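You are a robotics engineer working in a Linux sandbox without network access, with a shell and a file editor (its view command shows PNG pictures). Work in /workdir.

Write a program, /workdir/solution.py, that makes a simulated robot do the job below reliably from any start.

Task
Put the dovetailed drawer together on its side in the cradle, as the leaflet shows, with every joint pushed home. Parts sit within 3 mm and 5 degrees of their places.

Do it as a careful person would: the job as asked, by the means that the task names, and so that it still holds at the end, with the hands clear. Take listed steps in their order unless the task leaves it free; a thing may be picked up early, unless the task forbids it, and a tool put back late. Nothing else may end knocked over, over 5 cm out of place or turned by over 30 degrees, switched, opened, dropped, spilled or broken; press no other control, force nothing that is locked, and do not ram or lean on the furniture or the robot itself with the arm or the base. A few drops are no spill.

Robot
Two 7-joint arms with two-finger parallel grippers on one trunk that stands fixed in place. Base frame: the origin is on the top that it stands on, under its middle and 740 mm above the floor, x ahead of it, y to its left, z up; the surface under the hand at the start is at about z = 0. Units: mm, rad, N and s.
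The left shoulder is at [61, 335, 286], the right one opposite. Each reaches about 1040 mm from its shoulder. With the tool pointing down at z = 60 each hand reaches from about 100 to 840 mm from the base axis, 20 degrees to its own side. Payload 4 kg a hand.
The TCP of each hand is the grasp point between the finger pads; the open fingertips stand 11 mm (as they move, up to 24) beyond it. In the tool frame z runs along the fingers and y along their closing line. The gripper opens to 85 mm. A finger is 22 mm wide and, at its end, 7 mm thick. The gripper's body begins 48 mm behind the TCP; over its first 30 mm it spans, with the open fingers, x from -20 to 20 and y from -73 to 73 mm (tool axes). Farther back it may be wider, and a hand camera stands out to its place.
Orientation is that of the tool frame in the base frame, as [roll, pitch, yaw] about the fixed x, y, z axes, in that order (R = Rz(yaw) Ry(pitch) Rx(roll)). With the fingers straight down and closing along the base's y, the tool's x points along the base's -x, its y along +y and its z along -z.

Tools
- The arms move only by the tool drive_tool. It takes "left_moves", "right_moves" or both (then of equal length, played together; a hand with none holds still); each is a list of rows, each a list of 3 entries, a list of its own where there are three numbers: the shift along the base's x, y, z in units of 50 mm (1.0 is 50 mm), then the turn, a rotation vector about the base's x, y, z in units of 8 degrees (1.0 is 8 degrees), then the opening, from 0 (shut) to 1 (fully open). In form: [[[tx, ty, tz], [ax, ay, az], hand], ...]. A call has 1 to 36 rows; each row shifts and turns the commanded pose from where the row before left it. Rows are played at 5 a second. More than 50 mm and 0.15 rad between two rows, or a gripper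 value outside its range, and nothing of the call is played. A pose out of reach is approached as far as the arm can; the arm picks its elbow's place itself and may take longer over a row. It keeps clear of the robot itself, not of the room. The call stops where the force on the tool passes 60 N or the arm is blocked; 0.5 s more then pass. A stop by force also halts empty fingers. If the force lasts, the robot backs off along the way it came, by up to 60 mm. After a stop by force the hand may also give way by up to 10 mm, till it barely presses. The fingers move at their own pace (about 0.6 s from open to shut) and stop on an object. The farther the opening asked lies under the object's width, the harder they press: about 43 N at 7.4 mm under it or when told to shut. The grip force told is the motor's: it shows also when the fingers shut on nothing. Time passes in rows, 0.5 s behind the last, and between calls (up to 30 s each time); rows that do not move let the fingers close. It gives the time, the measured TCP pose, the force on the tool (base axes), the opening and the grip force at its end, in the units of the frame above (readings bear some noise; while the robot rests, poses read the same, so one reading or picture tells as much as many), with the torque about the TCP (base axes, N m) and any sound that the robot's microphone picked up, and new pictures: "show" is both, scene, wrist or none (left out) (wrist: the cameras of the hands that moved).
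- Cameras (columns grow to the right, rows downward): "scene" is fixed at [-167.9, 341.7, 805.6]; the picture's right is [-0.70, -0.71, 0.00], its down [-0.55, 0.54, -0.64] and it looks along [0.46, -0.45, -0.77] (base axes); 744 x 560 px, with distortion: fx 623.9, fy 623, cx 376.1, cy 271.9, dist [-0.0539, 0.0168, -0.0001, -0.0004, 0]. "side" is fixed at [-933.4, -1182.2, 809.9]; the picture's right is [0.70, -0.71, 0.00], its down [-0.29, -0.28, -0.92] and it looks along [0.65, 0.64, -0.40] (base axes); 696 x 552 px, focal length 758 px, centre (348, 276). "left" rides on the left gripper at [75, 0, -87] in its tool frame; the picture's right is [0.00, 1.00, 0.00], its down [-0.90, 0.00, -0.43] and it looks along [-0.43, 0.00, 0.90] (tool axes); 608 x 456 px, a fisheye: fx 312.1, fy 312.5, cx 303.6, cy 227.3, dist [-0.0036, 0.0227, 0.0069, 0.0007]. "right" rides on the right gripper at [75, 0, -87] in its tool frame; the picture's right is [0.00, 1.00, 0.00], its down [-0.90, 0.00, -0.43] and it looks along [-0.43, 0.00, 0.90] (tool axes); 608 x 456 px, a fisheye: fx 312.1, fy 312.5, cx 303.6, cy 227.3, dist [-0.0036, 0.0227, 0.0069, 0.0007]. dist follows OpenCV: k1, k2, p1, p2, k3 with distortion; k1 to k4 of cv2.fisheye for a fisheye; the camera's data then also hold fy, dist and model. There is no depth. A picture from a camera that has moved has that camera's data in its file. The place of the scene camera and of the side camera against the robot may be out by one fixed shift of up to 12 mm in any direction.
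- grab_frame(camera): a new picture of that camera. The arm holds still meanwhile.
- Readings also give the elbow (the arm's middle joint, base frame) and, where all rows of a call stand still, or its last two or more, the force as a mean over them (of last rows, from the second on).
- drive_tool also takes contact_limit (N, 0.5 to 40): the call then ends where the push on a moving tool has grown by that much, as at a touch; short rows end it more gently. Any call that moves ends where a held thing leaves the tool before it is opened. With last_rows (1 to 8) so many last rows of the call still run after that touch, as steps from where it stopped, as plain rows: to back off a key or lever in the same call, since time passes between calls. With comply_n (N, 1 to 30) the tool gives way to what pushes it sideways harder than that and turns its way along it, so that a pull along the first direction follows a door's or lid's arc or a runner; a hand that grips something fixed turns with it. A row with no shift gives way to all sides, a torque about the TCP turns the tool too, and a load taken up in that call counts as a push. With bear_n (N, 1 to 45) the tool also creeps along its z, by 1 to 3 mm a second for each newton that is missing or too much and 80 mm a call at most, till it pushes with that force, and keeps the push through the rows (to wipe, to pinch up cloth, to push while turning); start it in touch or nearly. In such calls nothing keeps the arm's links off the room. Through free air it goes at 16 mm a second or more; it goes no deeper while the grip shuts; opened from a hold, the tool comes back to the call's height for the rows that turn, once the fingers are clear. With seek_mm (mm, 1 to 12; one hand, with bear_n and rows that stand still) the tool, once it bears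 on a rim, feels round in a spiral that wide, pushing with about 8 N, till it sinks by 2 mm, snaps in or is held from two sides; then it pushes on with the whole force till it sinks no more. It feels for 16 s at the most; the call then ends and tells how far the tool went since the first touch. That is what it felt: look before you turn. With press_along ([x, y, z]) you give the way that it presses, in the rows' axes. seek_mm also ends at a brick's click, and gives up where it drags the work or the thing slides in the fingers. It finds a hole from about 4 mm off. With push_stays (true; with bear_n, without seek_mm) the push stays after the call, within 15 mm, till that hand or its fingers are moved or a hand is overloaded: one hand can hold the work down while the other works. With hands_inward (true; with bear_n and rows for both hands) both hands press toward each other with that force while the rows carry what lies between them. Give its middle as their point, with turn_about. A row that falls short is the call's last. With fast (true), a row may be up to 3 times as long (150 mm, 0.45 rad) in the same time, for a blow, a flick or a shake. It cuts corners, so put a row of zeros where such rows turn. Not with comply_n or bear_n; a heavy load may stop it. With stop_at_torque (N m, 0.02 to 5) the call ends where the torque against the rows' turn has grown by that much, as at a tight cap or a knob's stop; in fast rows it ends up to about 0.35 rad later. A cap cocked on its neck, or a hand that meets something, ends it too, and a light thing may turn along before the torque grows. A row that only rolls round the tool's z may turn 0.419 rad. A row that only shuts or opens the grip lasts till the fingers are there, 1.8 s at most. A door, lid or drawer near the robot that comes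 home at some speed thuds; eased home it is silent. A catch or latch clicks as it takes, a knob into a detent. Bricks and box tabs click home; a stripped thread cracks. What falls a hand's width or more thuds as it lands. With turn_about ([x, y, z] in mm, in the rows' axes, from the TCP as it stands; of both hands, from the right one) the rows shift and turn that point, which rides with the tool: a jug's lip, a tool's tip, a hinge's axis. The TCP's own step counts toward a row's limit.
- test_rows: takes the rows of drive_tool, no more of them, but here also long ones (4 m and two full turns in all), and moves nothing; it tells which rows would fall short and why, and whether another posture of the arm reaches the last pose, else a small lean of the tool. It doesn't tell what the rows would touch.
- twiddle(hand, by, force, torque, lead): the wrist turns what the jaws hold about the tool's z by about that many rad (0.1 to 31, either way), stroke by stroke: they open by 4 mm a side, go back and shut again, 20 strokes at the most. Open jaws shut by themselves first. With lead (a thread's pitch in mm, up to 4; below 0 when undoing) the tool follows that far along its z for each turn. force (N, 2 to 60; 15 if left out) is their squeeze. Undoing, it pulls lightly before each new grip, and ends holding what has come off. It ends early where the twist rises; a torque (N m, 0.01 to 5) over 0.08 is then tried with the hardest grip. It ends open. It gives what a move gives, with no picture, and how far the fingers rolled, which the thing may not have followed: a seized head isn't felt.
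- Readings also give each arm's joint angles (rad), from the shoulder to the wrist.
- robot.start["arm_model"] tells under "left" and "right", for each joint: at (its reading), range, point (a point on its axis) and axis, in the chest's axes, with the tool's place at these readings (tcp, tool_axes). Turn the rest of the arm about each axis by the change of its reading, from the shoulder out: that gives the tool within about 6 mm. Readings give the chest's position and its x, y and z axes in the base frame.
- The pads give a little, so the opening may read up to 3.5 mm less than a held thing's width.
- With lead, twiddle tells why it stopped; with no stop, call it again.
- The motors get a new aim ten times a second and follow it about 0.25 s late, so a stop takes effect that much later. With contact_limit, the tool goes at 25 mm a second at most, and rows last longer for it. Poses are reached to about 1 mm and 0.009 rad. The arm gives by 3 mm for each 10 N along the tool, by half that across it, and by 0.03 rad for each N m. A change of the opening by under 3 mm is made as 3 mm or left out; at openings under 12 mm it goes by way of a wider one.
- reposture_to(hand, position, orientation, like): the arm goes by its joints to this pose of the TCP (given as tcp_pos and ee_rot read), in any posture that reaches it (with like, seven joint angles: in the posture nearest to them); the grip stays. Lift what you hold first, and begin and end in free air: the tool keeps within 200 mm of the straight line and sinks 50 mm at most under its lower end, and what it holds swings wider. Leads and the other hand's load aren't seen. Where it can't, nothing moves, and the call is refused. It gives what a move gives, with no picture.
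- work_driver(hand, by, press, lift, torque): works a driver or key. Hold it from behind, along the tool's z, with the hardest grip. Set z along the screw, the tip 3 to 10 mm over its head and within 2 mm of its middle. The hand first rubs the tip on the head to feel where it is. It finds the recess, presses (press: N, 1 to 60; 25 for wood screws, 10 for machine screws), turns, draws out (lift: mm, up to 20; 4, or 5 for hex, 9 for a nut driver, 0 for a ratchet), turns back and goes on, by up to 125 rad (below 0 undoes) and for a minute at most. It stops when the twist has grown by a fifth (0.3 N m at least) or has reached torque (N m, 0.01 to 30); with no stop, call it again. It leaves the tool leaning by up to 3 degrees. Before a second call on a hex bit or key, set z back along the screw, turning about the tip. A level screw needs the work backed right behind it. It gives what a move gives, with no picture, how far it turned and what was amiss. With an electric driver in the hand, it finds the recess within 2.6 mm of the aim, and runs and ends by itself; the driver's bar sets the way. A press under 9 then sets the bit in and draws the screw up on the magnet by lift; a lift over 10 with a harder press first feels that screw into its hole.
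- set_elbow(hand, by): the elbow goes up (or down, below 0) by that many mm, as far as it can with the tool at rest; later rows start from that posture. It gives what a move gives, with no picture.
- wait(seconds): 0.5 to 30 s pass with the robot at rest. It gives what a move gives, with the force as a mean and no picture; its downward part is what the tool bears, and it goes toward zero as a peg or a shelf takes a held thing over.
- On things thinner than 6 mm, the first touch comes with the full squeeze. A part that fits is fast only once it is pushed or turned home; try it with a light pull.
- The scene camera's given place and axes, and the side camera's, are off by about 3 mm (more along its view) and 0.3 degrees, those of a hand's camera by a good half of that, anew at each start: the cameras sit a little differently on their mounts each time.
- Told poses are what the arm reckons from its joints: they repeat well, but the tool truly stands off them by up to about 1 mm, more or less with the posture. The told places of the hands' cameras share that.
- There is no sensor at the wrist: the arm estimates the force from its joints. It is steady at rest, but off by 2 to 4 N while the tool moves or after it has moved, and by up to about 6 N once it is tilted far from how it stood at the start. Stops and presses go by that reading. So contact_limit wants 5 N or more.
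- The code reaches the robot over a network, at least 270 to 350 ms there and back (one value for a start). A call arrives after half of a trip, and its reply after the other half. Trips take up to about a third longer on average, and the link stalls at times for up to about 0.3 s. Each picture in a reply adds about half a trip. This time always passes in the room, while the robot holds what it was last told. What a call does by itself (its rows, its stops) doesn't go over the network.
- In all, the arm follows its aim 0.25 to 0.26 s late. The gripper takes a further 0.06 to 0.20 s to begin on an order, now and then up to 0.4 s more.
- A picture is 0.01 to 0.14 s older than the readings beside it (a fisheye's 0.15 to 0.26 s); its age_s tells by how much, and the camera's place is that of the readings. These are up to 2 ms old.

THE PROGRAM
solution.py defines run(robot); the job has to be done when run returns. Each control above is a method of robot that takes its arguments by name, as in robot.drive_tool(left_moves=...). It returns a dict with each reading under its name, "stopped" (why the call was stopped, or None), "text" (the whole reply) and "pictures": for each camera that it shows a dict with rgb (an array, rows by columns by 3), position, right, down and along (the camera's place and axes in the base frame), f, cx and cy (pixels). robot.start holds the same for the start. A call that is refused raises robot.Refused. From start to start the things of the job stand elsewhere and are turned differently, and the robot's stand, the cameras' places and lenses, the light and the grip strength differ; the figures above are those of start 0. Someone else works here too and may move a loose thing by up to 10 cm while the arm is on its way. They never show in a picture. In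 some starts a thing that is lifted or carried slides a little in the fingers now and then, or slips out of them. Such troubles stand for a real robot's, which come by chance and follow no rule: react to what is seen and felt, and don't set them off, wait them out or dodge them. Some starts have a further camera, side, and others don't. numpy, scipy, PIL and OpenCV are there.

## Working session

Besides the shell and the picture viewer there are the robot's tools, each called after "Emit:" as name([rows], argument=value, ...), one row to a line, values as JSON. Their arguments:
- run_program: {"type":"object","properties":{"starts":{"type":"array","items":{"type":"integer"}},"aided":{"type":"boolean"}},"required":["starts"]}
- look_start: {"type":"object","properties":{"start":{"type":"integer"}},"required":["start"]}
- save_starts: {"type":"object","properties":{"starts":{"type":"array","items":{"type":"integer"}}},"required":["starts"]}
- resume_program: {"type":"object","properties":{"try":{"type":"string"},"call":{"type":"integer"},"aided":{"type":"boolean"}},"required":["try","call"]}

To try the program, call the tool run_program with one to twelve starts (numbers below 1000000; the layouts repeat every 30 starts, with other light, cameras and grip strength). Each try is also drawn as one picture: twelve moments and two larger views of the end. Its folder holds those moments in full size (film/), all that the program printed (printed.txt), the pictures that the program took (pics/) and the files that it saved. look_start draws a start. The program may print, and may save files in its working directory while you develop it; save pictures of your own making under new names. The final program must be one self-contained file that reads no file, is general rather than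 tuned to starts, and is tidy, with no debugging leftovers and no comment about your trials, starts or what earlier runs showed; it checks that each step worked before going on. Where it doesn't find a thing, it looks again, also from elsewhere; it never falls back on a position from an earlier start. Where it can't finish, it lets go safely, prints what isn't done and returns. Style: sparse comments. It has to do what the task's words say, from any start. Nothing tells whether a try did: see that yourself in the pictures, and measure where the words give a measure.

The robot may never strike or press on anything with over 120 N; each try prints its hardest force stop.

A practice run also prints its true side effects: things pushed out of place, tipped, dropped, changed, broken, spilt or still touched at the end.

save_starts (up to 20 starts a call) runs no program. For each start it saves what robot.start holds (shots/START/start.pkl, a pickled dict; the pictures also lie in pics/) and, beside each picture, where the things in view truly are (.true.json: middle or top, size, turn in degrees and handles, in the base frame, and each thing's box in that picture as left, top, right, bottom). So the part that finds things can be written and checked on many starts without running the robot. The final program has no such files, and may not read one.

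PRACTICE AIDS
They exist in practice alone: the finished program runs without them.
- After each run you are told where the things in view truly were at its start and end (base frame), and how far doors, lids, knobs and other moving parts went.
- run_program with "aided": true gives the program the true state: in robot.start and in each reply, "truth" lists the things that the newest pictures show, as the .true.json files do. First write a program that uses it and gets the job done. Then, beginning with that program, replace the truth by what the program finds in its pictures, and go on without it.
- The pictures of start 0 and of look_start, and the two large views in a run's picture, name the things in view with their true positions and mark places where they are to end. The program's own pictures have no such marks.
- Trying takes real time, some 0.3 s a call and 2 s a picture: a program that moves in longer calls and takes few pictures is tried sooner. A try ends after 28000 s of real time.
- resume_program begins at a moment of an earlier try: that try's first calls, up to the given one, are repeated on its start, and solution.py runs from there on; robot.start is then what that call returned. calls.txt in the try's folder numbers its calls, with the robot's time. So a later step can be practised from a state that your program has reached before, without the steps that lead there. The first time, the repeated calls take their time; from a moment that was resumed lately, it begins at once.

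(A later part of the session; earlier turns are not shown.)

Emit:
run_program(starts=[1012,1013,1014,1015,1016,1017,1018,1019,1020,1021,1022,1023], aided=false)

```text
start 1012: the program ran to its end; ended at 1544 s after 455 calls; force stops 0; side effects: none; picture: runs/052_start1012/film.png
truly, at the start (base frame, mm): drawer front middle [99.0, 17.0, 60.0], turned -82.0 degrees; drawer back middle [352.0, 195.0, 68.0], turned 13.0 degrees; drawer bottom middle [283.0, -294.0, 60.0], turned -1.0 degrees; divider middle [254.0, 173.0, 60.0], turned 13.0 degrees; divider middle [303.0, 184.0, 60.0], turned 13.0 degrees; upper drawer side middle [138.0, -471.0, 6.0], turned 173.0 degrees; drawer leaflet middle [514.0, -292.0, 133.0], turned -84.0 degrees; carton leaflet middle [531.0, 255.0, 133.0], turned 90.0 degrees; panel block middle [283.0, -296.0, 15.0], turned -91.0 degrees; board rest middle [270.0, -375.0, 7.0], turned -90.0 degrees; slotted block middle [279.0, 178.0, 15.0], turned 13.0 degrees; slim diamond middle [370.0, 275.0, 10.0], turned -83.0 degrees; lower drawer side middle [220.0, -80.0, 15.0], turned -90.0 degrees
truly, at the end (base frame, mm): drawer front middle [220.0, 19.0, 69.0], turned -90.0 degrees; drawer back middle [219.0, -170.0, 69.0], turned -90.0 degrees; drawer bottom middle [238.0, -80.0, 69.0], turned 90.0 degrees; divider middle [213.0, -52.0, 69.0], turned -90.0 degrees; divider middle [213.0, -108.0, 69.0], turned -90.0 degrees; upper drawer side middle [219.0, -80.0, 123.0], turned -90.0 degrees; slim diamond middle [370.0, 370.0, 10.0], turned -99.0 degrees; ten-sided frame middle [235.0, 550.0, 12.0], turned -90.0 degrees; slim diamond middle [275.0, 322.0, 10.0], turned -86.0 degrees; slim diamond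 middle [180.0, 370.0, 10.0], turned -82.0 degrees; board rest middle [270.0, -375.0, 7.0], turned -90.0 degrees; slim diamond middle [370.0, 275.0, 10.0], turned -83.0 degrees; slim diamond middle [180.0, 275.0, 10.0], turned -96.0 degrees; panel block middle [283.0, -296.0, 15.0], turned -91.0 degrees; carton leaflet middle [531.0, 255.0, 133.0], turned 90.0 degrees; drawer leaflet middle [534.0, -294.0, 133.0], turned -89.0 degrees
Setback: the back slipped out of the fingers.
Setback: the fingers met something on their way to the back.
Setback: the back slipped out of the fingers.
Setback: the place for the back is out of reach.
Setback: the place for the back is out of reach.
Setback: the place for the back is out of reach.
Setback: the place for the back is out of reach.
Setback: the place for the back is out of reach.
Setback: the first divider slipped out of the fingers.
The drawer is together.

start 1013: the program ran to its end; ended at 670 s after 226 calls; force stops 0; side effects: none; picture: runs/052_start1013/film.png
truly, at the start (base frame, mm): drawer front middle [476.0, 79.0, 60.0], turned 86.0 degrees; drawer back middle [386.0, 209.0, 68.0], turned -4.0 degrees; drawer bottom middle [318.0, -186.0, 60.0], turned 8.0 degrees; divider middle [287.0, 216.0, 60.0], turned -4.0 degrees; divider middle [337.0, 213.0, 60.0], turned -4.0 degrees; upper drawer side middle [324.0, -322.0, 20.0], turned 5.0 degrees; drawer leaflet middle [627.0, -169.0, 133.0], turned -90.0 degrees; panel block middle [318.0, -188.0, 15.0], turned -82.0 degrees; slotted block middle [312.0, 214.0, 15.0], turned -4.0 degrees; lower drawer side middle [320.0, 20.0, 15.0], turned -90.0 degrees; board rest middle [324.0, -322.0, 7.0], turned -85.0 degrees; carton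 leaflet middle [631.0, 355.0, 133.0], turned 90.0 degrees; slim diamond middle [470.0, 375.0, 10.0], turned -83.0 degrees; slim diamond middle [280.0, 375.0, 10.0], turned -96.0 degrees; slim diamond middle [375.0, 422.0, 10.0], turned -86.0 degrees; slim diamond middle [470.0, 470.0, 10.0], turned -99.0 degrees
truly, at the end (base frame, mm): drawer front middle [319.0, 118.0, 69.0], turned -90.0 degrees; drawer back middle [319.0, -70.0, 69.0], turned -90.0 degrees; drawer bottom middle [338.0, 19.0, 69.0], turned 90.0 degrees; divider middle [313.0, 48.0, 69.0], turned -90.0 degrees; divider middle [314.0, -8.0, 69.0], turned -90.0 degrees; upper drawer side middle [319.0, 20.0, 123.0], turned -90.0 degrees; slim diamond middle [280.0, 470.0, 10.0], turned -82.0 degrees; slim diamond middle [280.0, 375.0, 10.0], turned -96.0 degrees; slim diamond middle [375.0, 422.0, 10.0], turned -86.0 degrees; slim diamond middle [470.0, 470.0, 10.0], turned -99.0 degrees; slim diamond middle [470.0, 375.0, 10.0], turned -83.0 degrees; ten-sided frame middle [335.0, 650.0, 12.0], turned -90.0 degrees; board rest middle [323.0, -322.0, 7.0], turned -85.0 degrees; slotted block middle [312.0, 214.0, 15.0], turned -4.0 degrees; carton leaflet middle [631.0, 355.0, 133.0], turned 90.0 degrees
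The drawer is together.

start 1014: the program ran to its end; ended at 968 s after 353 calls; force stops 0; side effects: none; picture: runs/052_start1014/film.png
truly, at the start (base frame, mm): drawer front middle [226.0, 173.0, 28.0], turned -138.0 degrees; drawer back middle [422.0, 209.0, 68.0], turned -5.0 degrees; drawer bottom middle [401.0, -194.0, 60.0], turned 19.0 degrees; divider middle [322.0, 218.0, 60.0], turned -5.0 degrees; divider middle [372.0, 213.0, 60.0], turned -5.0 degrees; upper drawer side middle [434.0, -375.0, 18.0], turned 47.0 degrees; panel block middle [402.0, -196.0, 15.0], turned -71.0 degrees; carton leaflet middle [631.0, 305.0, 133.0], turned 90.0 degrees; drawer leaflet middle [637.0, -141.0, 133.0], turned -90.0 degrees; slim diamond middle [470.0, 325.0, 10.0], turned -83.0 degrees; lower drawer side middle [320.0, -30.0, 15.0], turned -90.0 degrees; board rest middle [370.0, -325.0, 7.0], turned -90.0 degrees; slim diamond middle [470.0, 420.0, 10.0], turned -99.0 degrees; slim diamond middle [375.0, 372.0, 10.0], turned -86.0 degrees; slotted block middle [347.0, 215.0, 15.0], turned -5.0 degrees; slim diamond middle [280.0, 325.0, 10.0], turned -96.0 degrees
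truly, at the end (base frame, mm): drawer front middle [319.0, 68.0, 69.0], turned -90.0 degrees; drawer back middle [319.0, -120.0, 69.0], turned -90.0 degrees; drawer bottom middle [338.0, -31.0, 69.0], turned 90.0 degrees; divider middle [314.0, -3.0, 69.0], turned -90.0 degrees; divider middle [313.0, -59.0, 69.0], turned -90.0 degrees; upper drawer side middle [319.0, -30.0, 123.0], turned -90.0 degrees; slim diamond middle [280.0, 420.0, 10.0], turned -82.0 degrees; slim diamond middle [375.0, 372.0, 10.0], turned -86.0 degrees; slim diamond middle [280.0, 325.0, 10.0], turned -96.0 degrees; ten-sided frame middle [335.0, 600.0, 12.0], turned -90.0 degrees; slim diamond middle [470.0, 420.0, 10.0], turned -99.0 degrees; slim diamond middle [470.0, 325.0, 10.0], turned -83.0 degrees; board rest middle [367.0, -323.0, 7.0], turned -89.0 degrees; slotted block middle [347.0, 215.0, 15.0], turned -5.0 degrees
The drawer is together.

start 1015: the program ran to its end; ended at 676 s after 239 calls; force stops 0; side effects: none; picture: runs/052_start1015/film.png
truly, at the start (base frame, mm): drawer front middle [409.0, -21.0, 60.0], turned -4.0 degrees; drawer back middle [340.0, 195.0, 68.0], turned -18.0 degrees; drawer bottom middle [327.0, -196.0, 60.0], turned 24.0 degrees; divider middle [245.0, 227.0, 60.0], turned -18.0 degrees; divider middle [293.0, 211.0, 60.0], turned -18.0 degrees; upper drawer side middle [321.0, -365.0, 14.0], turned 127.0 degrees; drawer leaflet middle [587.0, -135.0, 133.0], turned -89.0 degrees; panel block middle [328.0, -198.0, 15.0], turned -66.0 degrees; carton leaflet middle [581.0, 305.0, 133.0], turned 90.0 degrees; lower drawer side middle [270.0, -30.0, 15.0], turned -90.0 degrees; board rest middle [320.0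, -325.0, 7.0], turned -90.0 degrees; slim diamond middle [420.0, 325.0, 10.0], turned -83.0 degrees; slotted block middle [269.0, 219.0, 15.0], turned -18.0 degrees; slim diamond middle [325.0, 372.0, 10.0], turned -86.0 degrees; slim diamond middle [420.0, 420.0, 10.0], turned -99.0 degrees; slim diamond middle [230.0, 325.0, 10.0], turned -96.0 degrees
truly, at the end (base frame, mm): drawer front middle [269.0, 68.0, 69.0], turned -90.0 degrees; drawer back middle [269.0, -120.0, 69.0], turned -90.0 degrees; drawer bottom middle [288.0, -30.0, 69.0], turned 90.0 degrees; divider middle [263.0, -59.0, 69.0], turned -90.0 degrees; divider middle [264.0, -3.0, 69.0], turned -90.0 degrees; upper drawer side middle [269.0, -30.0, 123.0], turned -90.0 degrees; slim diamond middle [230.0, 420.0, 10.0], turned -82.0 degrees; slim diamond middle [325.0, 372.0, 10.0], turned -86.0 degrees; slim diamond middle [420.0, 420.0, 10.0], turned -99.0 degrees; slim diamond middle [230.0, 325.0, 10.0], turned -96.0 degrees; ten-sided frame middle [285.0, 600.0, 12.0], turned -90.0 degrees; slim diamond middle [420.0, 325.0, 10.0], turned -83.0 degrees; board rest middle [320.0, -325.0, 7.0], turned -90.0 degrees; slotted block middle [269.0, 219.0, 15.0], turned -18.0 degrees; carton leaflet middle [581.0, 305.0, 133.0], turned 90.0 degrees
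The first divider stands askew; setting it right.
The drawer is together.

start 1016: the program ran to its end; ended at 1042 s after 323 calls; force stops 0; side effects: none; picture: runs/052_start1016/film.png
truly, at the start (base frame, mm): drawer front middle [439.0, 87.0, 60.0], turned 9.0 degrees; drawer back middle [339.0, 235.0, 68.0], turned 17.0 degrees; drawer bottom middle [250.0, -175.0, 60.0], turned 5.0 degrees; divider middle [244.0, 206.0, 60.0], turned 17.0 degrees; divider middle [292.0, 221.0, 60.0], turned 17.0 degrees; upper drawer side middle [367.0, -324.0, 17.0], turned -174.0 degrees; drawer leaflet middle [589.0, -100.0, 133.0], turned -90.0 degrees; carton leaflet middle [581.0, 355.0, 133.0], turned 90.0 degrees; panel block middle [251.0, -177.0, 15.0], turned -85.0 degrees; slotted block middle [268.0, 213.0, 15.0], turned 17.0 degrees; slim diamond middle [420.0, 375.0, 10.0], turned -83.0 degrees; board rest middle [318.0, -283.0, 7.0], turned -86.0 degrees; lower drawer side middle [270.0, 20.0, 15.0], turned -90.0 degrees; slim diamond middle [325.0, 422.0, 10.0], turned -86.0 degrees; slim diamond middle [230.0, 375.0, 10.0], turned -96.0 degrees; slim diamond middle [420.0, 470.0, 10.0], turned -99.0 degrees
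truly, at the end (base frame, mm): drawer front middle [270.0, 118.0, 69.0], turned -89.0 degrees; drawer back middle [270.0, -70.0, 69.0], turned -90.0 degrees; drawer bottom middle [289.0, 19.0, 69.0], turned -90.0 degrees; divider middle [263.0, -10.0, 69.0], turned -90.0 degrees; divider middle [264.0, 46.0, 69.0], turned -90.0 degrees; upper drawer side middle [270.0, 19.0, 123.0], turned -90.0 degrees; slim diamond middle [325.0, 422.0, 10.0], turned -86.0 degrees; slim diamond middle [230.0, 470.0, 10.0], turned -82.0 degrees; slim diamond middle [230.0, 375.0, 10.0], turned -96.0 degrees; slim diamond middle [420.0, 470.0, 10.0], turned -99.0 degrees; slim diamond middle [420.0, 375.0, 10.0], turned -83.0 degrees; ten-sided frame middle [285.0, 650.0, 12.0], turned -90.0 degrees; carton leaflet middle [581.0, 355.0, 133.0], turned 90.0 degrees; slotted block middle [268.0, 214.0, 15.0], turned 17.0 degrees; board rest middle [318.0, -283.0, 7.0], turned -86.0 degrees
Setback: the first divider slid as it was lifted.
Setback: the upper side isn't where it was seen.
The drawer is together.

start 1017: the program ran to its end; ended at 702 s after 246 calls; force stops 0; side effects: none; picture: runs/052_start1017/film.png
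truly, at the start (base frame, mm): drawer front middle [437.0, -4.0, 60.0], turned -59.0 degrees; drawer back middle [313.0, 154.0, 68.0], turned -28.0 degrees; drawer bottom middle [271.0, -212.0, 60.0], turned -11.0 degrees; divider middle [224.0, 200.0, 60.0], turned -28.0 degrees; divider middle [268.0, 177.0, 60.0], turned -28.0 degrees; upper drawer side middle [262.0, -334.0, 20.0], turned -177.0 degrees; drawer leaflet middle [590.0, -188.0, 133.0], turned -91.0 degrees; carton leaflet middle [581.0, 305.0, 133.0], turned 90.0 degrees; slim diamond middle [420.0, 325.0, 10.0], turned -83.0 degrees; slotted block middle [246.0, 188.0, 15.0], turned -28.0 degrees; board rest middle [320.0, -325.0, 7.0], turned -90.0 degrees; panel block middle [270.0, -215.0, 15.0], turned -101.0 degrees; slim diamond middle [325.0, 372.0, 10.0], turned -86.0 degrees; slim diamond middle [420.0, 420.0, 10.0], turned -99.0 degrees; slim diamond middle [230.0, 325.0, 10.0], turned -96.0 degrees; lower drawer side middle [270.0, -30.0, 15.0], turned -90.0 degrees
truly, at the end (base frame, mm): drawer front middle [269.0, 69.0, 69.0], turned -90.0 degrees; drawer back middle [269.0, -120.0, 69.0], turned -90.0 degrees; drawer bottom middle [288.0, -30.0, 69.0], turned -90.0 degrees; divider middle [264.0, -2.0, 69.0], turned -90.0 degrees; divider middle [264.0, -58.0, 69.0], turned -90.0 degrees; upper drawer side middle [269.0, -31.0, 123.0], turned -90.0 degrees; slim diamond middle [230.0, 420.0, 10.0], turned -82.0 degrees; slim diamond middle [325.0, 372.0, 10.0], turned -86.0 degrees; slim diamond middle [420.0, 420.0, 10.0], turned -99.0 degrees; slim diamond middle [230.0, 325.0, 10.0], turned -96.0 degrees; ten-sided frame middle [285.0, 600.0, 12.0], turned -90.0 degrees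; slim diamond middle [420.0, 325.0, 10.0], turned -83.0 degrees; board rest middle [317.0, -326.0, 7.0], turned -88.0 degrees; carton leaflet middle [581.0, 305.0, 133.0], turned 90.0 degrees; slotted block middle [244.0, 189.0, 15.0], turned -27.0 degrees
The first divider stands askew; setting it right.
The drawer is together.

start 1018: the program ran to its end; ended at 735 s after 245 calls; force stops 0; side effects: none; picture: runs/052_start1018/film.png
truly, at the start (base frame, mm): drawer front middle [146.0, -24.0, 60.0], turned -41.0 degrees; drawer back middle [399.0, 239.0, 68.0], turned 11.0 degrees; drawer bottom middle [306.0, -164.0, 60.0], turned -11.0 degrees; divider middle [300.0, 220.0, 60.0], turned 11.0 degrees; divider middle [350.0, 229.0, 60.0], turned 11.0 degrees; upper drawer side middle [203.0, -368.0, 15.0], turned 51.0 degrees; drawer leaflet middle [609.0, -110.0, 133.0], turned -101.0 degrees; slotted block middle [325.0, 225.0, 15.0], turned 11.0 degrees; panel block middle [305.0, -167.0, 15.0], turned -101.0 degrees; lower drawer side middle [320.0, 20.0, 15.0], turned -90.0 degrees; slim diamond middle [470.0, 375.0, 10.0], turned -83.0 degrees; carton leaflet middle [631.0, 355.0, 133.0], turned 90.0 degrees; slim diamond middle [280.0, 375.0, 10.0], turned -96.0 degrees; slim diamond middle [375.0, 422.0, 10.0], turned -86.0 degrees; board rest middle [240.0, -298.0, 7.0], turned -68.0 degrees; slim diamond middle [470.0, 470.0, 10.0], turned -99.0 degrees
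truly, at the end (base frame, mm): drawer front middle [319.0, 119.0, 69.0], turned -90.0 degrees; drawer back middle [319.0, -69.0, 69.0], turned -90.0 degrees; drawer bottom middle [338.0, 21.0, 69.0], turned -90.0 degrees; divider middle [314.0, -7.0, 69.0], turned -90.0 degrees; divider middle [313.0, 48.0, 69.0], turned -90.0 degrees; upper drawer side middle [319.0, 21.0, 123.0], turned -90.0 degrees; slim diamond middle [280.0, 470.0, 10.0], turned -82.0 degrees; slim diamond middle [280.0, 375.0, 10.0], turned -96.0 degrees; slim diamond middle [375.0, 422.0, 10.0], turned -86.0 degrees; slim diamond middle [470.0, 470.0, 10.0], turned -99.0 degrees; slim diamond middle [470.0, 375.0, 10.0], turned -83.0 degrees; ten-sided frame middle [335.0, 650.0, 12.0], turned -90.0 degrees; slotted block middle [325.0, 225.0, 15.0], turned 11.0 degrees; board rest middle [239.0, -297.0, 7.0], turned -69.0 degrees
The drawer is together.

start 1019: the program ran to its end; ended at 657 s after 222 calls; force stops 0; side effects: none; picture: runs/052_start1019/film.png
truly, at the start (base frame, mm): drawer front middle [454.0, 10.0, 60.0], turned -32.0 degrees; drawer back middle [448.0, 237.0, 68.0], turned 13.0 degrees; drawer bottom middle [392.0, -164.0, 60.0], turned -7.0 degrees; divider middle [351.0, 215.0, 60.0], turned 13.0 degrees; divider middle [400.0, 226.0, 60.0], turned 13.0 degrees; upper drawer side middle [429.0, -397.0, 16.0], turned 85.0 degrees; carton leaflet middle [631.0, 355.0, 133.0], turned 90.0 degrees; slim diamond middle [470.0, 375.0, 10.0], turned -83.0 degrees; slotted block middle [375.0, 221.0, 15.0], turned 13.0 degrees; slim diamond middle [375.0, 422.0, 10.0], turned -86.0 degrees; panel block middle [392.0, -167.0, 15.0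], turned -97.0 degrees; slim diamond middle [470.0, 470.0, 10.0], turned -99.0 degrees; slim diamond middle [280.0, 375.0, 10.0], turned -96.0 degrees; drawer leaflet middle [638.0, -102.0, 133.0], turned -94.0 degrees; board rest middle [393.0, -307.0, 7.0], turned -110.0 degrees; slim diamond middle [280.0, 470.0, 10.0], turned -82.0 degrees
truly, at the end (base frame, mm): drawer front middle [320.0, 118.0, 69.0], turned -90.0 degrees; drawer back middle [320.0, -70.0, 69.0], turned -90.0 degrees; drawer bottom middle [338.0, 20.0, 69.0], turned -90.0 degrees; divider middle [314.0, -9.0, 69.0], turned -90.0 degrees; divider middle [314.0, 47.0, 69.0], turned -90.0 degrees; upper drawer side middle [320.0, 20.0, 123.0], turned -90.0 degrees; slim diamond middle [280.0, 470.0, 10.0], turned -82.0 degrees; slim diamond middle [280.0, 375.0, 10.0], turned -96.0 degrees; slim diamond middle [375.0, 422.0, 10.0], turned -86.0 degrees; slim diamond middle [470.0, 470.0, 10.0], turned -99.0 degrees; slim diamond middle [470.0, 375.0, 10.0], turned -83.0 degrees; ten-sided frame middle [335.0, 650.0, 12.0], turned -90.0 degrees; slotted block middle [375.0, 221.0, 15.0], turned 13.0 degrees; board rest middle [393.0, -307.0, 7.0], turned -110.0 degrees; carton leaflet middle [631.0, 355.0, 133.0], turned 90.0 degrees
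The drawer is together.

start 1020: the program ran to its end; ended at 656 s after 227 calls; force stops 0; side effects: none; picture: runs/052_start1020/film.png
truly, at the start (base frame, mm): drawer front middle [370.0, 121.0, 60.0], turned 49.0 degrees; drawer back middle [241.0, 146.0, 68.0], turned 3.0 degrees; drawer bottom middle [256.0, -271.0, 60.0], turned 20.0 degrees; divider middle [141.0, 141.0, 60.0], turned 3.0 degrees; divider middle [191.0, 143.0, 60.0], turned 3.0 degrees; upper drawer side middle [172.0, -435.0, 6.0], turned 102.0 degrees; carton leaflet middle [531.0, 255.0, 133.0], turned 90.0 degrees; drawer leaflet middle [533.0, -220.0, 133.0], turned -97.0 degrees; slim diamond middle [370.0, 275.0, 10.0], turned -83.0 degrees; panel block middle [256.0, -273.0, 15.0], turned -70.0 degrees; slim diamond middle [370.0, 370.0, 10.0], turned -99.0 degrees; slim diamond middle [275.0, 322.0, 10.0], turned -86.0 degrees; slotted block middle [166.0, 142.0, 15.0], turned 3.0 degrees; board rest middle [270.0, -375.0, 7.0], turned -90.0 degrees; lower drawer side middle [220.0, -80.0, 15.0], turned -90.0 degrees; knob pack middle [750.0, 10.0, 16.0], turned -176.0 degrees
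truly, at the end (base frame, mm): drawer front middle [219.0, 18.0, 69.0], turned -90.0 degrees; drawer back middle [219.0, -170.0, 69.0], turned -91.0 degrees; drawer bottom middle [238.0, -81.0, 69.0], turned 90.0 degrees; divider middle [213.0, -53.0, 69.0], turned -90.0 degrees; divider middle [213.0, -109.0, 69.0], turned -90.0 degrees; upper drawer side middle [219.0, -81.0, 123.0], turned -90.0 degrees; slim diamond middle [370.0, 370.0, 10.0], turned -99.0 degrees; ten-sided frame middle [235.0, 550.0, 12.0], turned -90.0 degrees; slim diamond middle [275.0, 322.0, 10.0], turned -86.0 degrees; slim diamond middle [180.0, 370.0, 10.0], turned -82.0 degrees; board rest middle [270.0, -374.0, 7.0], turned -90.0 degrees; slim diamond middle [370.0, 275.0, 10.0], turned -83.0 degrees; slim diamond middle [180.0, 275.0, 10.0], turned -96.0 degrees; carton leaflet middle [531.0, 255.0, 133.0], turned 90.0 degrees; panel block middle [256.0, -273.0, 15.0], turned -71.0 degrees; parquetry leaflet middle [539.0, 710.0, 133.0], turned -90.0 degrees
The drawer is together.

start 1021: the program ran to its end; ended at 613 s after 241 calls; force stops 0; side effects: none; picture: runs/052_start1021/film.png
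truly, at the start (base frame, mm): drawer front middle [184.0, 120.0, 60.0], turned -105.0 degrees; drawer back middle [458.0, 223.0, 68.0], turned -7.0 degrees; drawer bottom middle [307.0, -101.0, 60.0], turned 15.0 degrees; divider middle [359.0, 234.0, 60.0], turned -7.0 degrees; divider middle [409.0, 228.0, 60.0], turned -7.0 degrees; upper drawer side middle [218.0, -283.0, 15.0], turned -113.0 degrees; drawer leaflet middle [577.0, -86.0, 133.0], turned -89.0 degrees; carton leaflet middle [631.0, 405.0, 133.0], turned 90.0 degrees; slim diamond middle [470.0, 520.0, 10.0], turned -99.0 degrees; slim diamond middle [470.0, 425.0, 10.0], turned -83.0 degrees; panel block middle [308.0, -103.0, 15.0], turned -75.0 degrees; slim diamond middle [375.0, 472.0, 10.0], turned -86.0 degrees; lower drawer side middle [320.0, 70.0, 15.0], turned -90.0 degrees; board rest middle [290.0, -229.0, 7.0], turned -116.0 degrees; slim diamond middle [280.0, 520.0, 10.0], turned -82.0 degrees; slim diamond middle [280.0, 425.0, 10.0], turned -96.0 degrees
truly, at the end (base frame, mm): drawer front middle [320.0, 168.0, 69.0], turned -90.0 degrees; drawer back middle [321.0, -20.0, 69.0], turned -90.0 degrees; drawer bottom middle [339.0, 68.0, 69.0], turned 90.0 degrees; divider middle [315.0, 41.0, 69.0], turned -90.0 degrees; divider middle [315.0, 97.0, 69.0], turned -90.0 degrees; upper drawer side middle [320.0, 69.0, 123.0], turned -90.0 degrees; slim diamond middle [280.0, 425.0, 10.0], turned -96.0 degrees; slim diamond middle [280.0, 520.0, 10.0], turned -82.0 degrees; slim diamond middle [375.0, 472.0, 10.0], turned -86.0 degrees; slim diamond middle [470.0, 425.0, 10.0], turned -83.0 degrees; slim diamond middle [470.0, 520.0, 10.0], turned -99.0 degrees; slotted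 block middle [384.0, 231.0, 15.0], turned -7.0 degrees; ten-sided frame middle [335.0, 700.0, 12.0], turned -90.0 degrees; carton leaflet middle [631.0, 405.0, 133.0], turned 90.0 degrees
The drawer is together.

start 1022: the program ran to its end; ended at 864 s after 265 calls; force stops 0; side effects: none; picture: runs/052_start1022/film.png
truly, at the start (base frame, mm): drawer front middle [139.0, 143.0, 60.0], turned -131.0 degrees; drawer back middle [428.0, 287.0, 68.0], turned 9.0 degrees; drawer bottom middle [252.0, -154.0, 60.0], turned 9.0 degrees; divider middle [330.0, 271.0, 60.0], turned 9.0 degrees; divider middle [379.0, 279.0, 60.0], turned 9.0 degrees; upper drawer side middle [290.0, -347.0, 10.0], turned 93.0 degrees; drawer leaflet middle [604.0, -215.0, 133.0], turned -92.0 degrees; slotted block middle [354.0, 275.0, 15.0], turned 9.0 degrees; lower drawer side middle [320.0, 20.0, 15.0], turned -90.0 degrees; slim diamond middle [280.0, 375.0, 10.0], turned -96.0 degrees; slim diamond middle [470.0, 375.0, 10.0], turned -83.0 degrees; slim diamond middle [375.0, 422.0, 10.0], turned -86.0 degrees; panel block middle [252.0, -157.0, 15.0], turned -81.0 degrees; carton leaflet middle [631.0, 355.0, 133.0], turned 90.0 degrees; board rest middle [301.0, -292.0, 7.0], turned -124.0 degrees; slim diamond middle [280.0, 470.0, 10.0], turned -82.0 degrees
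truly, at the end (base frame, mm): drawer front middle [319.0, 118.0, 69.0], turned -90.0 degrees; drawer back middle [319.0, -70.0, 69.0], turned -90.0 degrees; drawer bottom middle [338.0, 20.0, 69.0], turned -90.0 degrees; divider middle [314.0, 47.0, 69.0], turned -90.0 degrees; divider middle [313.0, -9.0, 69.0], turned -90.0 degrees; upper drawer side middle [319.0, 20.0, 123.0], turned -90.0 degrees; slim diamond middle [280.0, 470.0, 10.0], turned -82.0 degrees; slim diamond middle [280.0, 375.0, 10.0], turned -96.0 degrees; slim diamond middle [375.0, 422.0, 10.0], turned -86.0 degrees; slim diamond middle [470.0, 470.0, 10.0], turned -99.0 degrees; slotted block middle [353.0, 274.0, 15.0], turned 9.0 degrees; slim diamond middle [470.0, 375.0, 10.0], turned -83.0 degrees; ten-sided frame middle [335.0, 650.0, 12.0], turned -90.0 degrees; board rest middle [294.0, -291.0, 7.0], turned -124.0 degrees; carton leaflet middle [631.0, 355.0, 133.0], turned 90.0 degrees
Setback: the fingers met something on their way to the upper side.
The drawer is together.

start 1023: the program ran to its end; ended at 815 s after 279 calls; force stops 0; side effects: none; picture: runs/052_start1023/film.png
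truly, at the start (base frame, mm): drawer front middle [381.0, -50.0, 60.0], turned -161.0 degrees; drawer back middle [418.0, 106.0, 68.0], turned -15.0 degrees; drawer bottom middle [304.0, -286.0, 60.0], turned 7.0 degrees; divider middle [321.0, 133.0, 60.0], turned -15.0 degrees; divider middle [369.0, 119.0, 60.0], turned -15.0 degrees; upper drawer side middle [322.0, -446.0, 19.0], turned -146.0 degrees; slotted block middle [345.0, 126.0, 15.0], turned -15.0 degrees; lower drawer side middle [270.0, -130.0, 15.0], turned -90.0 degrees; drawer leaflet middle [574.0, -258.0, 133.0], turned -90.0 degrees; panel block middle [304.0, -284.0, 15.0], turned -83.0 degrees; slim diamond middle [420.0, 225.0, 10.0], turned -83.0 degrees; carton leaflet middle [581.0, 205.0, 133.0], turned 90.0 degrees; slim diamond middle [230.0, 225.0, 10.0], turned -96.0 degrees; slim diamond middle [325.0, 272.0, 10.0], turned -86.0 degrees; board rest middle [277.0, -451.0, 7.0], turned -55.0 degrees; slim diamond middle [420.0, 320.0, 10.0], turned -99.0 degrees
truly, at the end (base frame, mm): drawer front middle [270.0, -30.0, 69.0], turned -90.0 degrees; drawer back middle [269.0, -218.0, 69.0], turned -90.0 degrees; drawer bottom middle [288.0, -129.0, 69.0], turned 90.0 degrees; divider middle [263.0, -157.0, 69.0], turned -90.0 degrees; divider middle [264.0, -101.0, 69.0], turned -90.0 degrees; upper drawer side middle [270.0, -129.0, 123.0], turned -90.0 degrees; ten-sided frame middle [285.0, 500.0, 12.0], turned -90.0 degrees; board rest middle [278.0, -453.0, 7.0], turned -55.0 degrees; slim diamond middle [230.0, 320.0, 10.0], turned -82.0 degrees; slim diamond middle [420.0, 320.0, 10.0], turned -99.0 degrees; slim diamond middle [325.0, 272.0, 10.0], turned -86.0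 degrees; panel block middle [304.0, -284.0, 15.0], turned -83.0 degrees; slim diamond middle [230.0, 225.0, 10.0], turned -96.0 degrees; slim diamond middle [420.0, 225.0, 10.0], turned -83.0 degrees; broad diamond middle [420.0, 680.0, 10.0], turned -99.0 degrees; parquetry leaflet middle [589.0, 660.0, 133.0], turned -90.0 degrees
The front stands askew; setting it right.
The first divider stands askew; setting it right.
The first divider stands askew; setting it right.
The drawer is together.
```

View /workdir/runs/052_start1012/film.png

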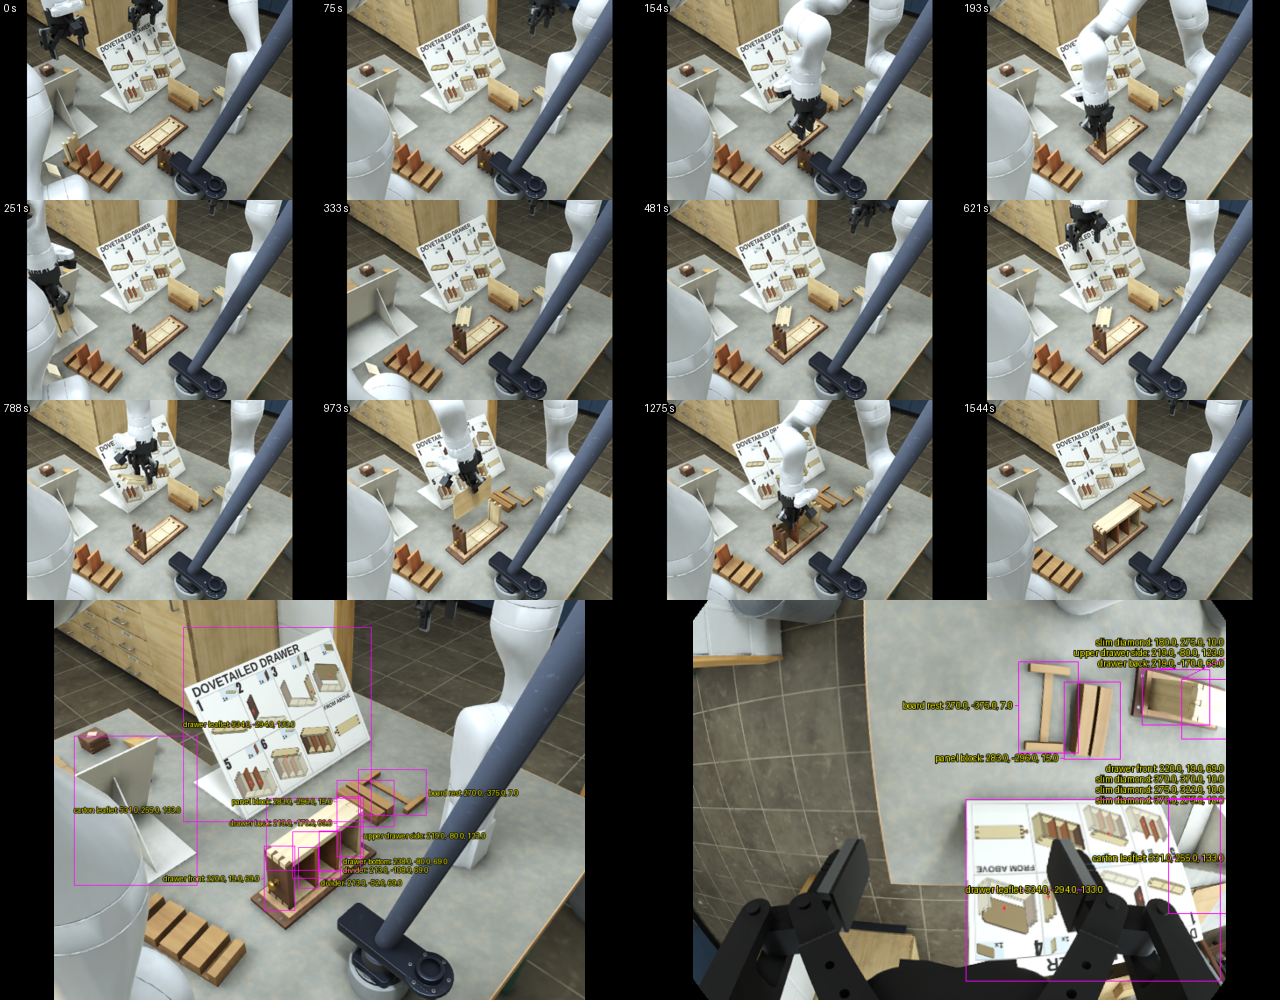

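View /workdir/runs/052_start1023/film.png

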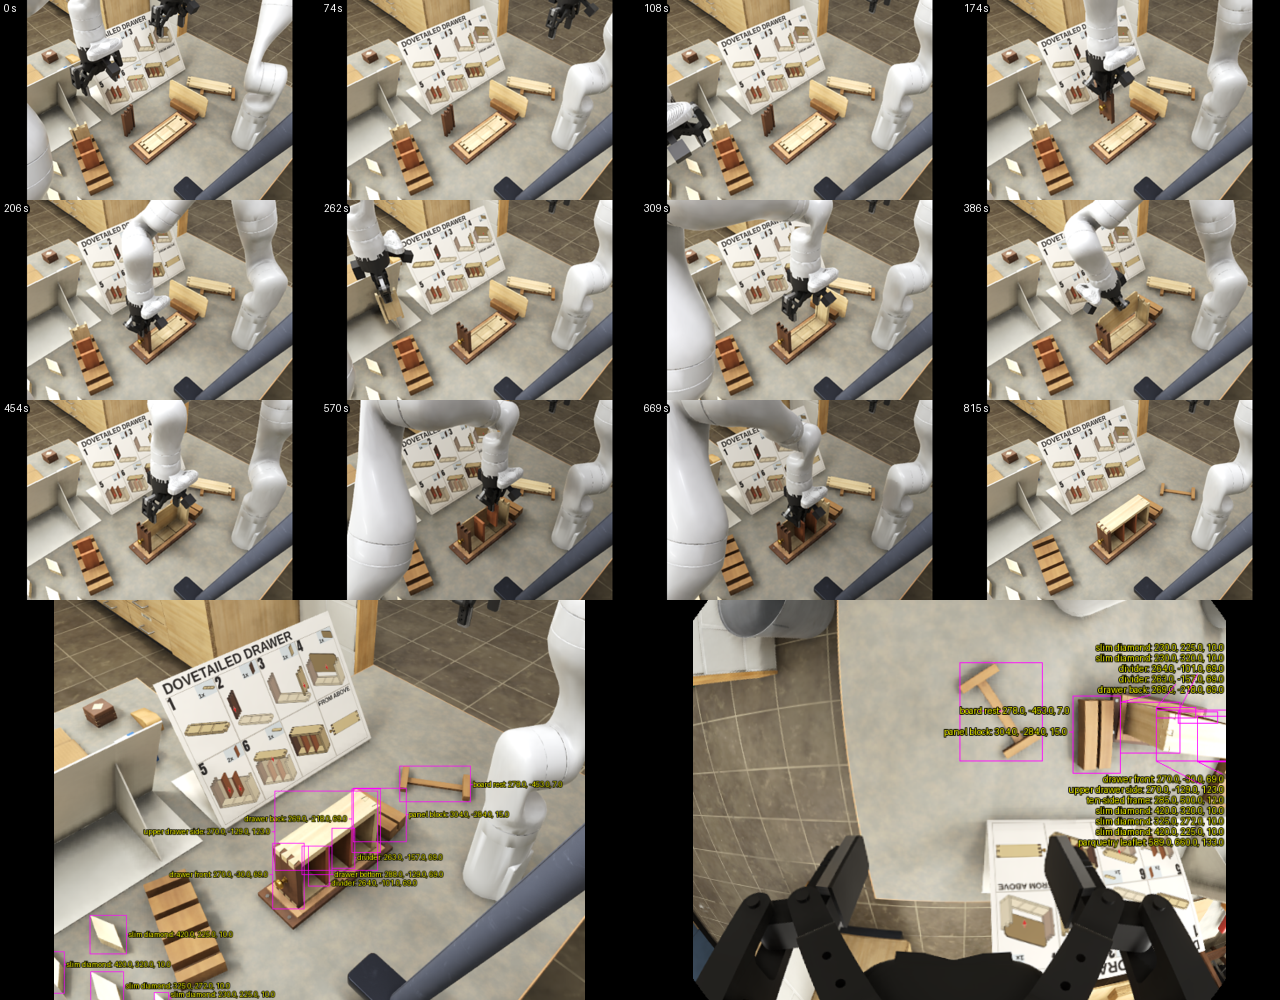

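```bash
cd /workdir && ls runs/052_start1012 && head -c 1500 runs/052_start1012/calls.txt && wc runs/052_start1012/calls.txt && cat runs/052_start1012/printed.txt
```

```text
calls.txt
film
film.png
pics
printed.txt
solution.py
1 1.3 s drive_tool
2 2.7 s drive_tool
3 18.3 s reposture_to
4 19.7 s drive_tool
5 36.5 s reposture_to
6 37.9 s drive_tool
7 54.7 s reposture_to
8 56.1 s drive_tool
9 59.3 s drive_tool
10 74.6 s reposture_to
11 76.0 s drive_tool
12 78.6 s drive_tool
13 95.3 s reposture_to
14 96.7 s drive_tool
15 101.4 s reposture_to
16 102.8 s drive_tool
17 105.7 s drive_tool
18 108.5 s reposture_to
19 110.0 s drive_tool
20 144.4 s reposture_to
21 145.8 s drive_tool
22 151.8 s reposture_to
23 153.9 s drive_tool
24 155.7 s drive_tool
25 156.9 s drive_tool
26 159.7 s drive_tool
27 161.7 s drive_tool
28 163.6 s drive_tool
29 163.9 s grab_frame
30 167.3 s drive_tool
31 169.2 s drive_tool
32 171.2 s drive_tool
33 172.2 s drive_tool
34 173.6 s drive_tool
35 175.1 s drive_tool
36 176.2 s drive_tool
37 177.8 s drive_tool
38 180.0 s drive_tool
39 181.8 s drive_tool
40 184.6 s drive_tool
41 187.4 s drive_tool
42 189.2 s drive_tool
43 190.8 s drive_tool
44 192.6 s drive_tool
45 194.6 s drive_tool
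46 204.7 s reposture_to
47 206.6 s drive_tool
48 209.2 s drive_tool
49 224.4 s reposture_to
50 225.9 s drive_tool
51 237.3 s reposture_to
52 239.3 s drive_tool
53 241.2 s drive_tool
54 242.5 s drive_tool
55 245.3 s drive_tool
56 247.3 s drive_tool
57 249.2 s drive_tool
58 249.5 s grab_frame
59 251.2 s drive_tool
60 254.3 s reposture_to
61 255.8 s drive_tool
62 269.1 s reposture_to
63 270.5 s drive_tool
64 275.9 s reposture_to
65 277.3 s drive_tool
66 293.4 s reposture_to
67 294.8 s drive_tool
68 297.8 s drive_to  454  1816 10659 runs/052_start1012/calls.txt
Setback: the back slipped out of the fingers.
Setback: the fingers met something on their way to the back.
Setback: the back slipped out of the fingers.
Setback: the place for the back is out of reach.
Setback: the place for the back is out of reach.
Setback: the place for the back is out of reach.
Setback: the place for the back is out of reach.
Setback: the place for the back is out of reach.
Setback: the first divider slipped out of the fingers.
The drawer is together.
```

```bash
cd /workdir && ls runs/052_start1012/film && ls runs/052_start1012/pics | grep png | sed -n 10,90p | tr '\n' ' ' && sed -n 56,230p runs/052_start1012/calls.txt | awk '{printf "%s:%s:%s  ", $1,$2,substr($4,1,5)}'; python - <<'EOF'
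from PIL import Image
import glob
fs=sorted(glob.glob('/workdir/runs/052_start1012/film/*'))
fs=[f for f in fs if f.endswith(('png','jpg'))]
ims=[Image.open(f).convert('RGB').crop((150,0,600,420)) for f in fs[4:10]]
W=Image.new('RGB',(1350,840))
for i,im in enumerate(ims): W.paste(im,((i%3)*450,(i//3)*420))
W.save('/workdir/tmp/v.png')
EOF
```

```text
00_0s.png
01_75s.png
02_154s.png
03_193s.png
04_251s.png
05_333s.png
06_481s.png
07_621s.png
08_788s.png
09_973s.png
10_1275s.png
11_1544s.png
022_left.png 023_left.png 026_left.png 031_right.png 033_right.png 039_right.png 040_right.png 045_right.png 048_right.png 061_right.png 062_right.png 068_left.png 069_left.png 074_left.png 083_right.png 086_right.png 087_right.png 090_right.png 094_left.png 096_left.png 097_left.png 099_left.png 104_right.png 105_right.png 108_right.png 110_right.png 112_right.png 114_right.png 115_right.png 122_right.png 124_right.png 125_right.png 128_right.png 131_left.png 134_left.png 135_left.png 137_left.png 142_right.png 144_right.png 145_right.png 147_right.png 148_right.png 151_right.png 152_right.png 159_right.png 162_right.png 163_right.png 165_right.png 169_left.png 171_left.png 173_left.png 175_left.png 180_right.png 182_right.png 183_right.png 185_right.png 186_right.png 188_right.png 189_right.png 243_right.png 252_right.png 253_right.png 254_right.png 256_right.png 257_right.png 259_right.png 260_right.png 266_right.png 269_right.png 273_right.png 276_right.png 283_right.png 291_right.png 292_right.png 294_right.png 295_right.png 300_right.png 303_right.png 308_right.png 311_right.png 327_right.png 56:247.3:drive  57:249.2:drive  58:249.5:grab_  59:251.2:drive  60:254.3:repos  61:255.8:drive  62:269.1:repos  63:270.5:drive  64:275.9:repos  65:277.3:drive  66:293.4:repos  67:294.8:drive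  68:297.8:drive  69:312.9:repos  70:314.4:drive  71:317.0:drive  72:333.3:repos  73:335.4:drive  74:340.6:repos  75:342.1:drive  76:345.0:drive  77:347.9:repos  78:349.4:drive  79:366.1:repos  80:367.6:drive  81:382.9:repos  82:384.4:drive  83:387.1:drive  84:389.5:repos  85:390.9:drive  86:406.6:repos  87:407.9:drive  88:410.5:drive  89:415.9:repos  90:417.8:drive  91:419.6:drive  92:420.9:drive  93:423.3:drive  94:424.8:drive  95:426.6:drive  96:442.8:repos  97:444.5:drive  98:461.2:repos  99:462.6:drive  100:465.7:drive  101:481.0:repos  102:482.4:drive  103:485.1:drive  104:501.7:repos  105:503.1:drive  106:507.8:repos  107:509.2:drive  108:512.2:drive  109:515.0:repos  110:516.4:drive  111:532.9:repos  112:534.3:drive  113:549.7:repos  114:551.1:drive  115:555.5:repos  116:557.0:drive  117:559.7:drive  118:565.8:repos  119:567.2:drive  120:569.9:drive  121:580.9:repos  122:582.7:drive  123:584.6:drive  124:585.8:drive  125:588.6:drive  126:590.6:drive  127:592.4:drive  128:594.7:drive  129:601.7:repos  130:603.8:drive  131:620.6:repos  132:622.1:drive  133:625.0:drive  134:640.1:repos  135:641.5:drive  136:644.1:drive  137:660.7:repos  138:662.1:drive  139:667.3:repos  140:668.7:drive  141:671.2:repos  142:672.6:drive  143:675.4:repos  144:676.8:drive  145:693.3:repos  146:694.7:drive  147:710.9:repos  148:712.4:drive  149:715.0:repos  150:716.5:drive  151:719.2:drive  152:724.2:repos  153:725.6:drive  154:728.2:drive  155:738.9:repos  156:740.8:drive  157:742.6:drive  158:743.9:drive  159:746.8:drive  160:748.6:drive  161:750.4:drive  162:752.6:drive  163:753.8:drive  164:755.0:drive  165:758.4:repos  166:759.4:drive  167:760.4:drive  168:762.3:drive  169:763.4:drive  170:766.6:repos  171:767.6:drive  172:768.7:drive  173:770.1:drive  174:772.0:drive  175:773.0:drive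  176:774.2:drive  177:776.0:drive  178:777.0:drive  179:778.2:drive  180:780.3:drive  181:781.3:drive  182:782.6:drive  183:784.6:drive  184:786.3:drive  185:788.1:drive  186:789.3:drive  187:791.0:drive  188:792.0:drive  189:793.8:drive  190:794.8:drive  191:796.6:drive  192:797.7:drive  193:799.1:drive  194:801.0:drive  195:802.0:drive  196:803.2:drive  197:805.1:drive  198:806.1:drive  199:807.3:drive  200:809.3:drive  201:810.3:drive  202:811.5:drive  203:814.4:repos  204:816.7:repos  205:819.1:repos  206:821.4:repos  207:823.7:repos  208:825.8:drive  209:827.8:drive  210:832.1:drive  211:833.9:drive  212:835.7:drive  213:837.7:drive  214:839.2:drive  215:847.2:repos  216:848.8:drive  217:851.3:drive  218:853.9:drive  219:858.0:repos  220:859.5:drive  221:862.0:drive  222:867.4:repos  223:869.9:drive  224:871.6:drive  225:872.9:drive  226:875.6:drive  227:877.6:drive  228:879.4:drive  229:879.8:grab_  230:881.8:drive  
```

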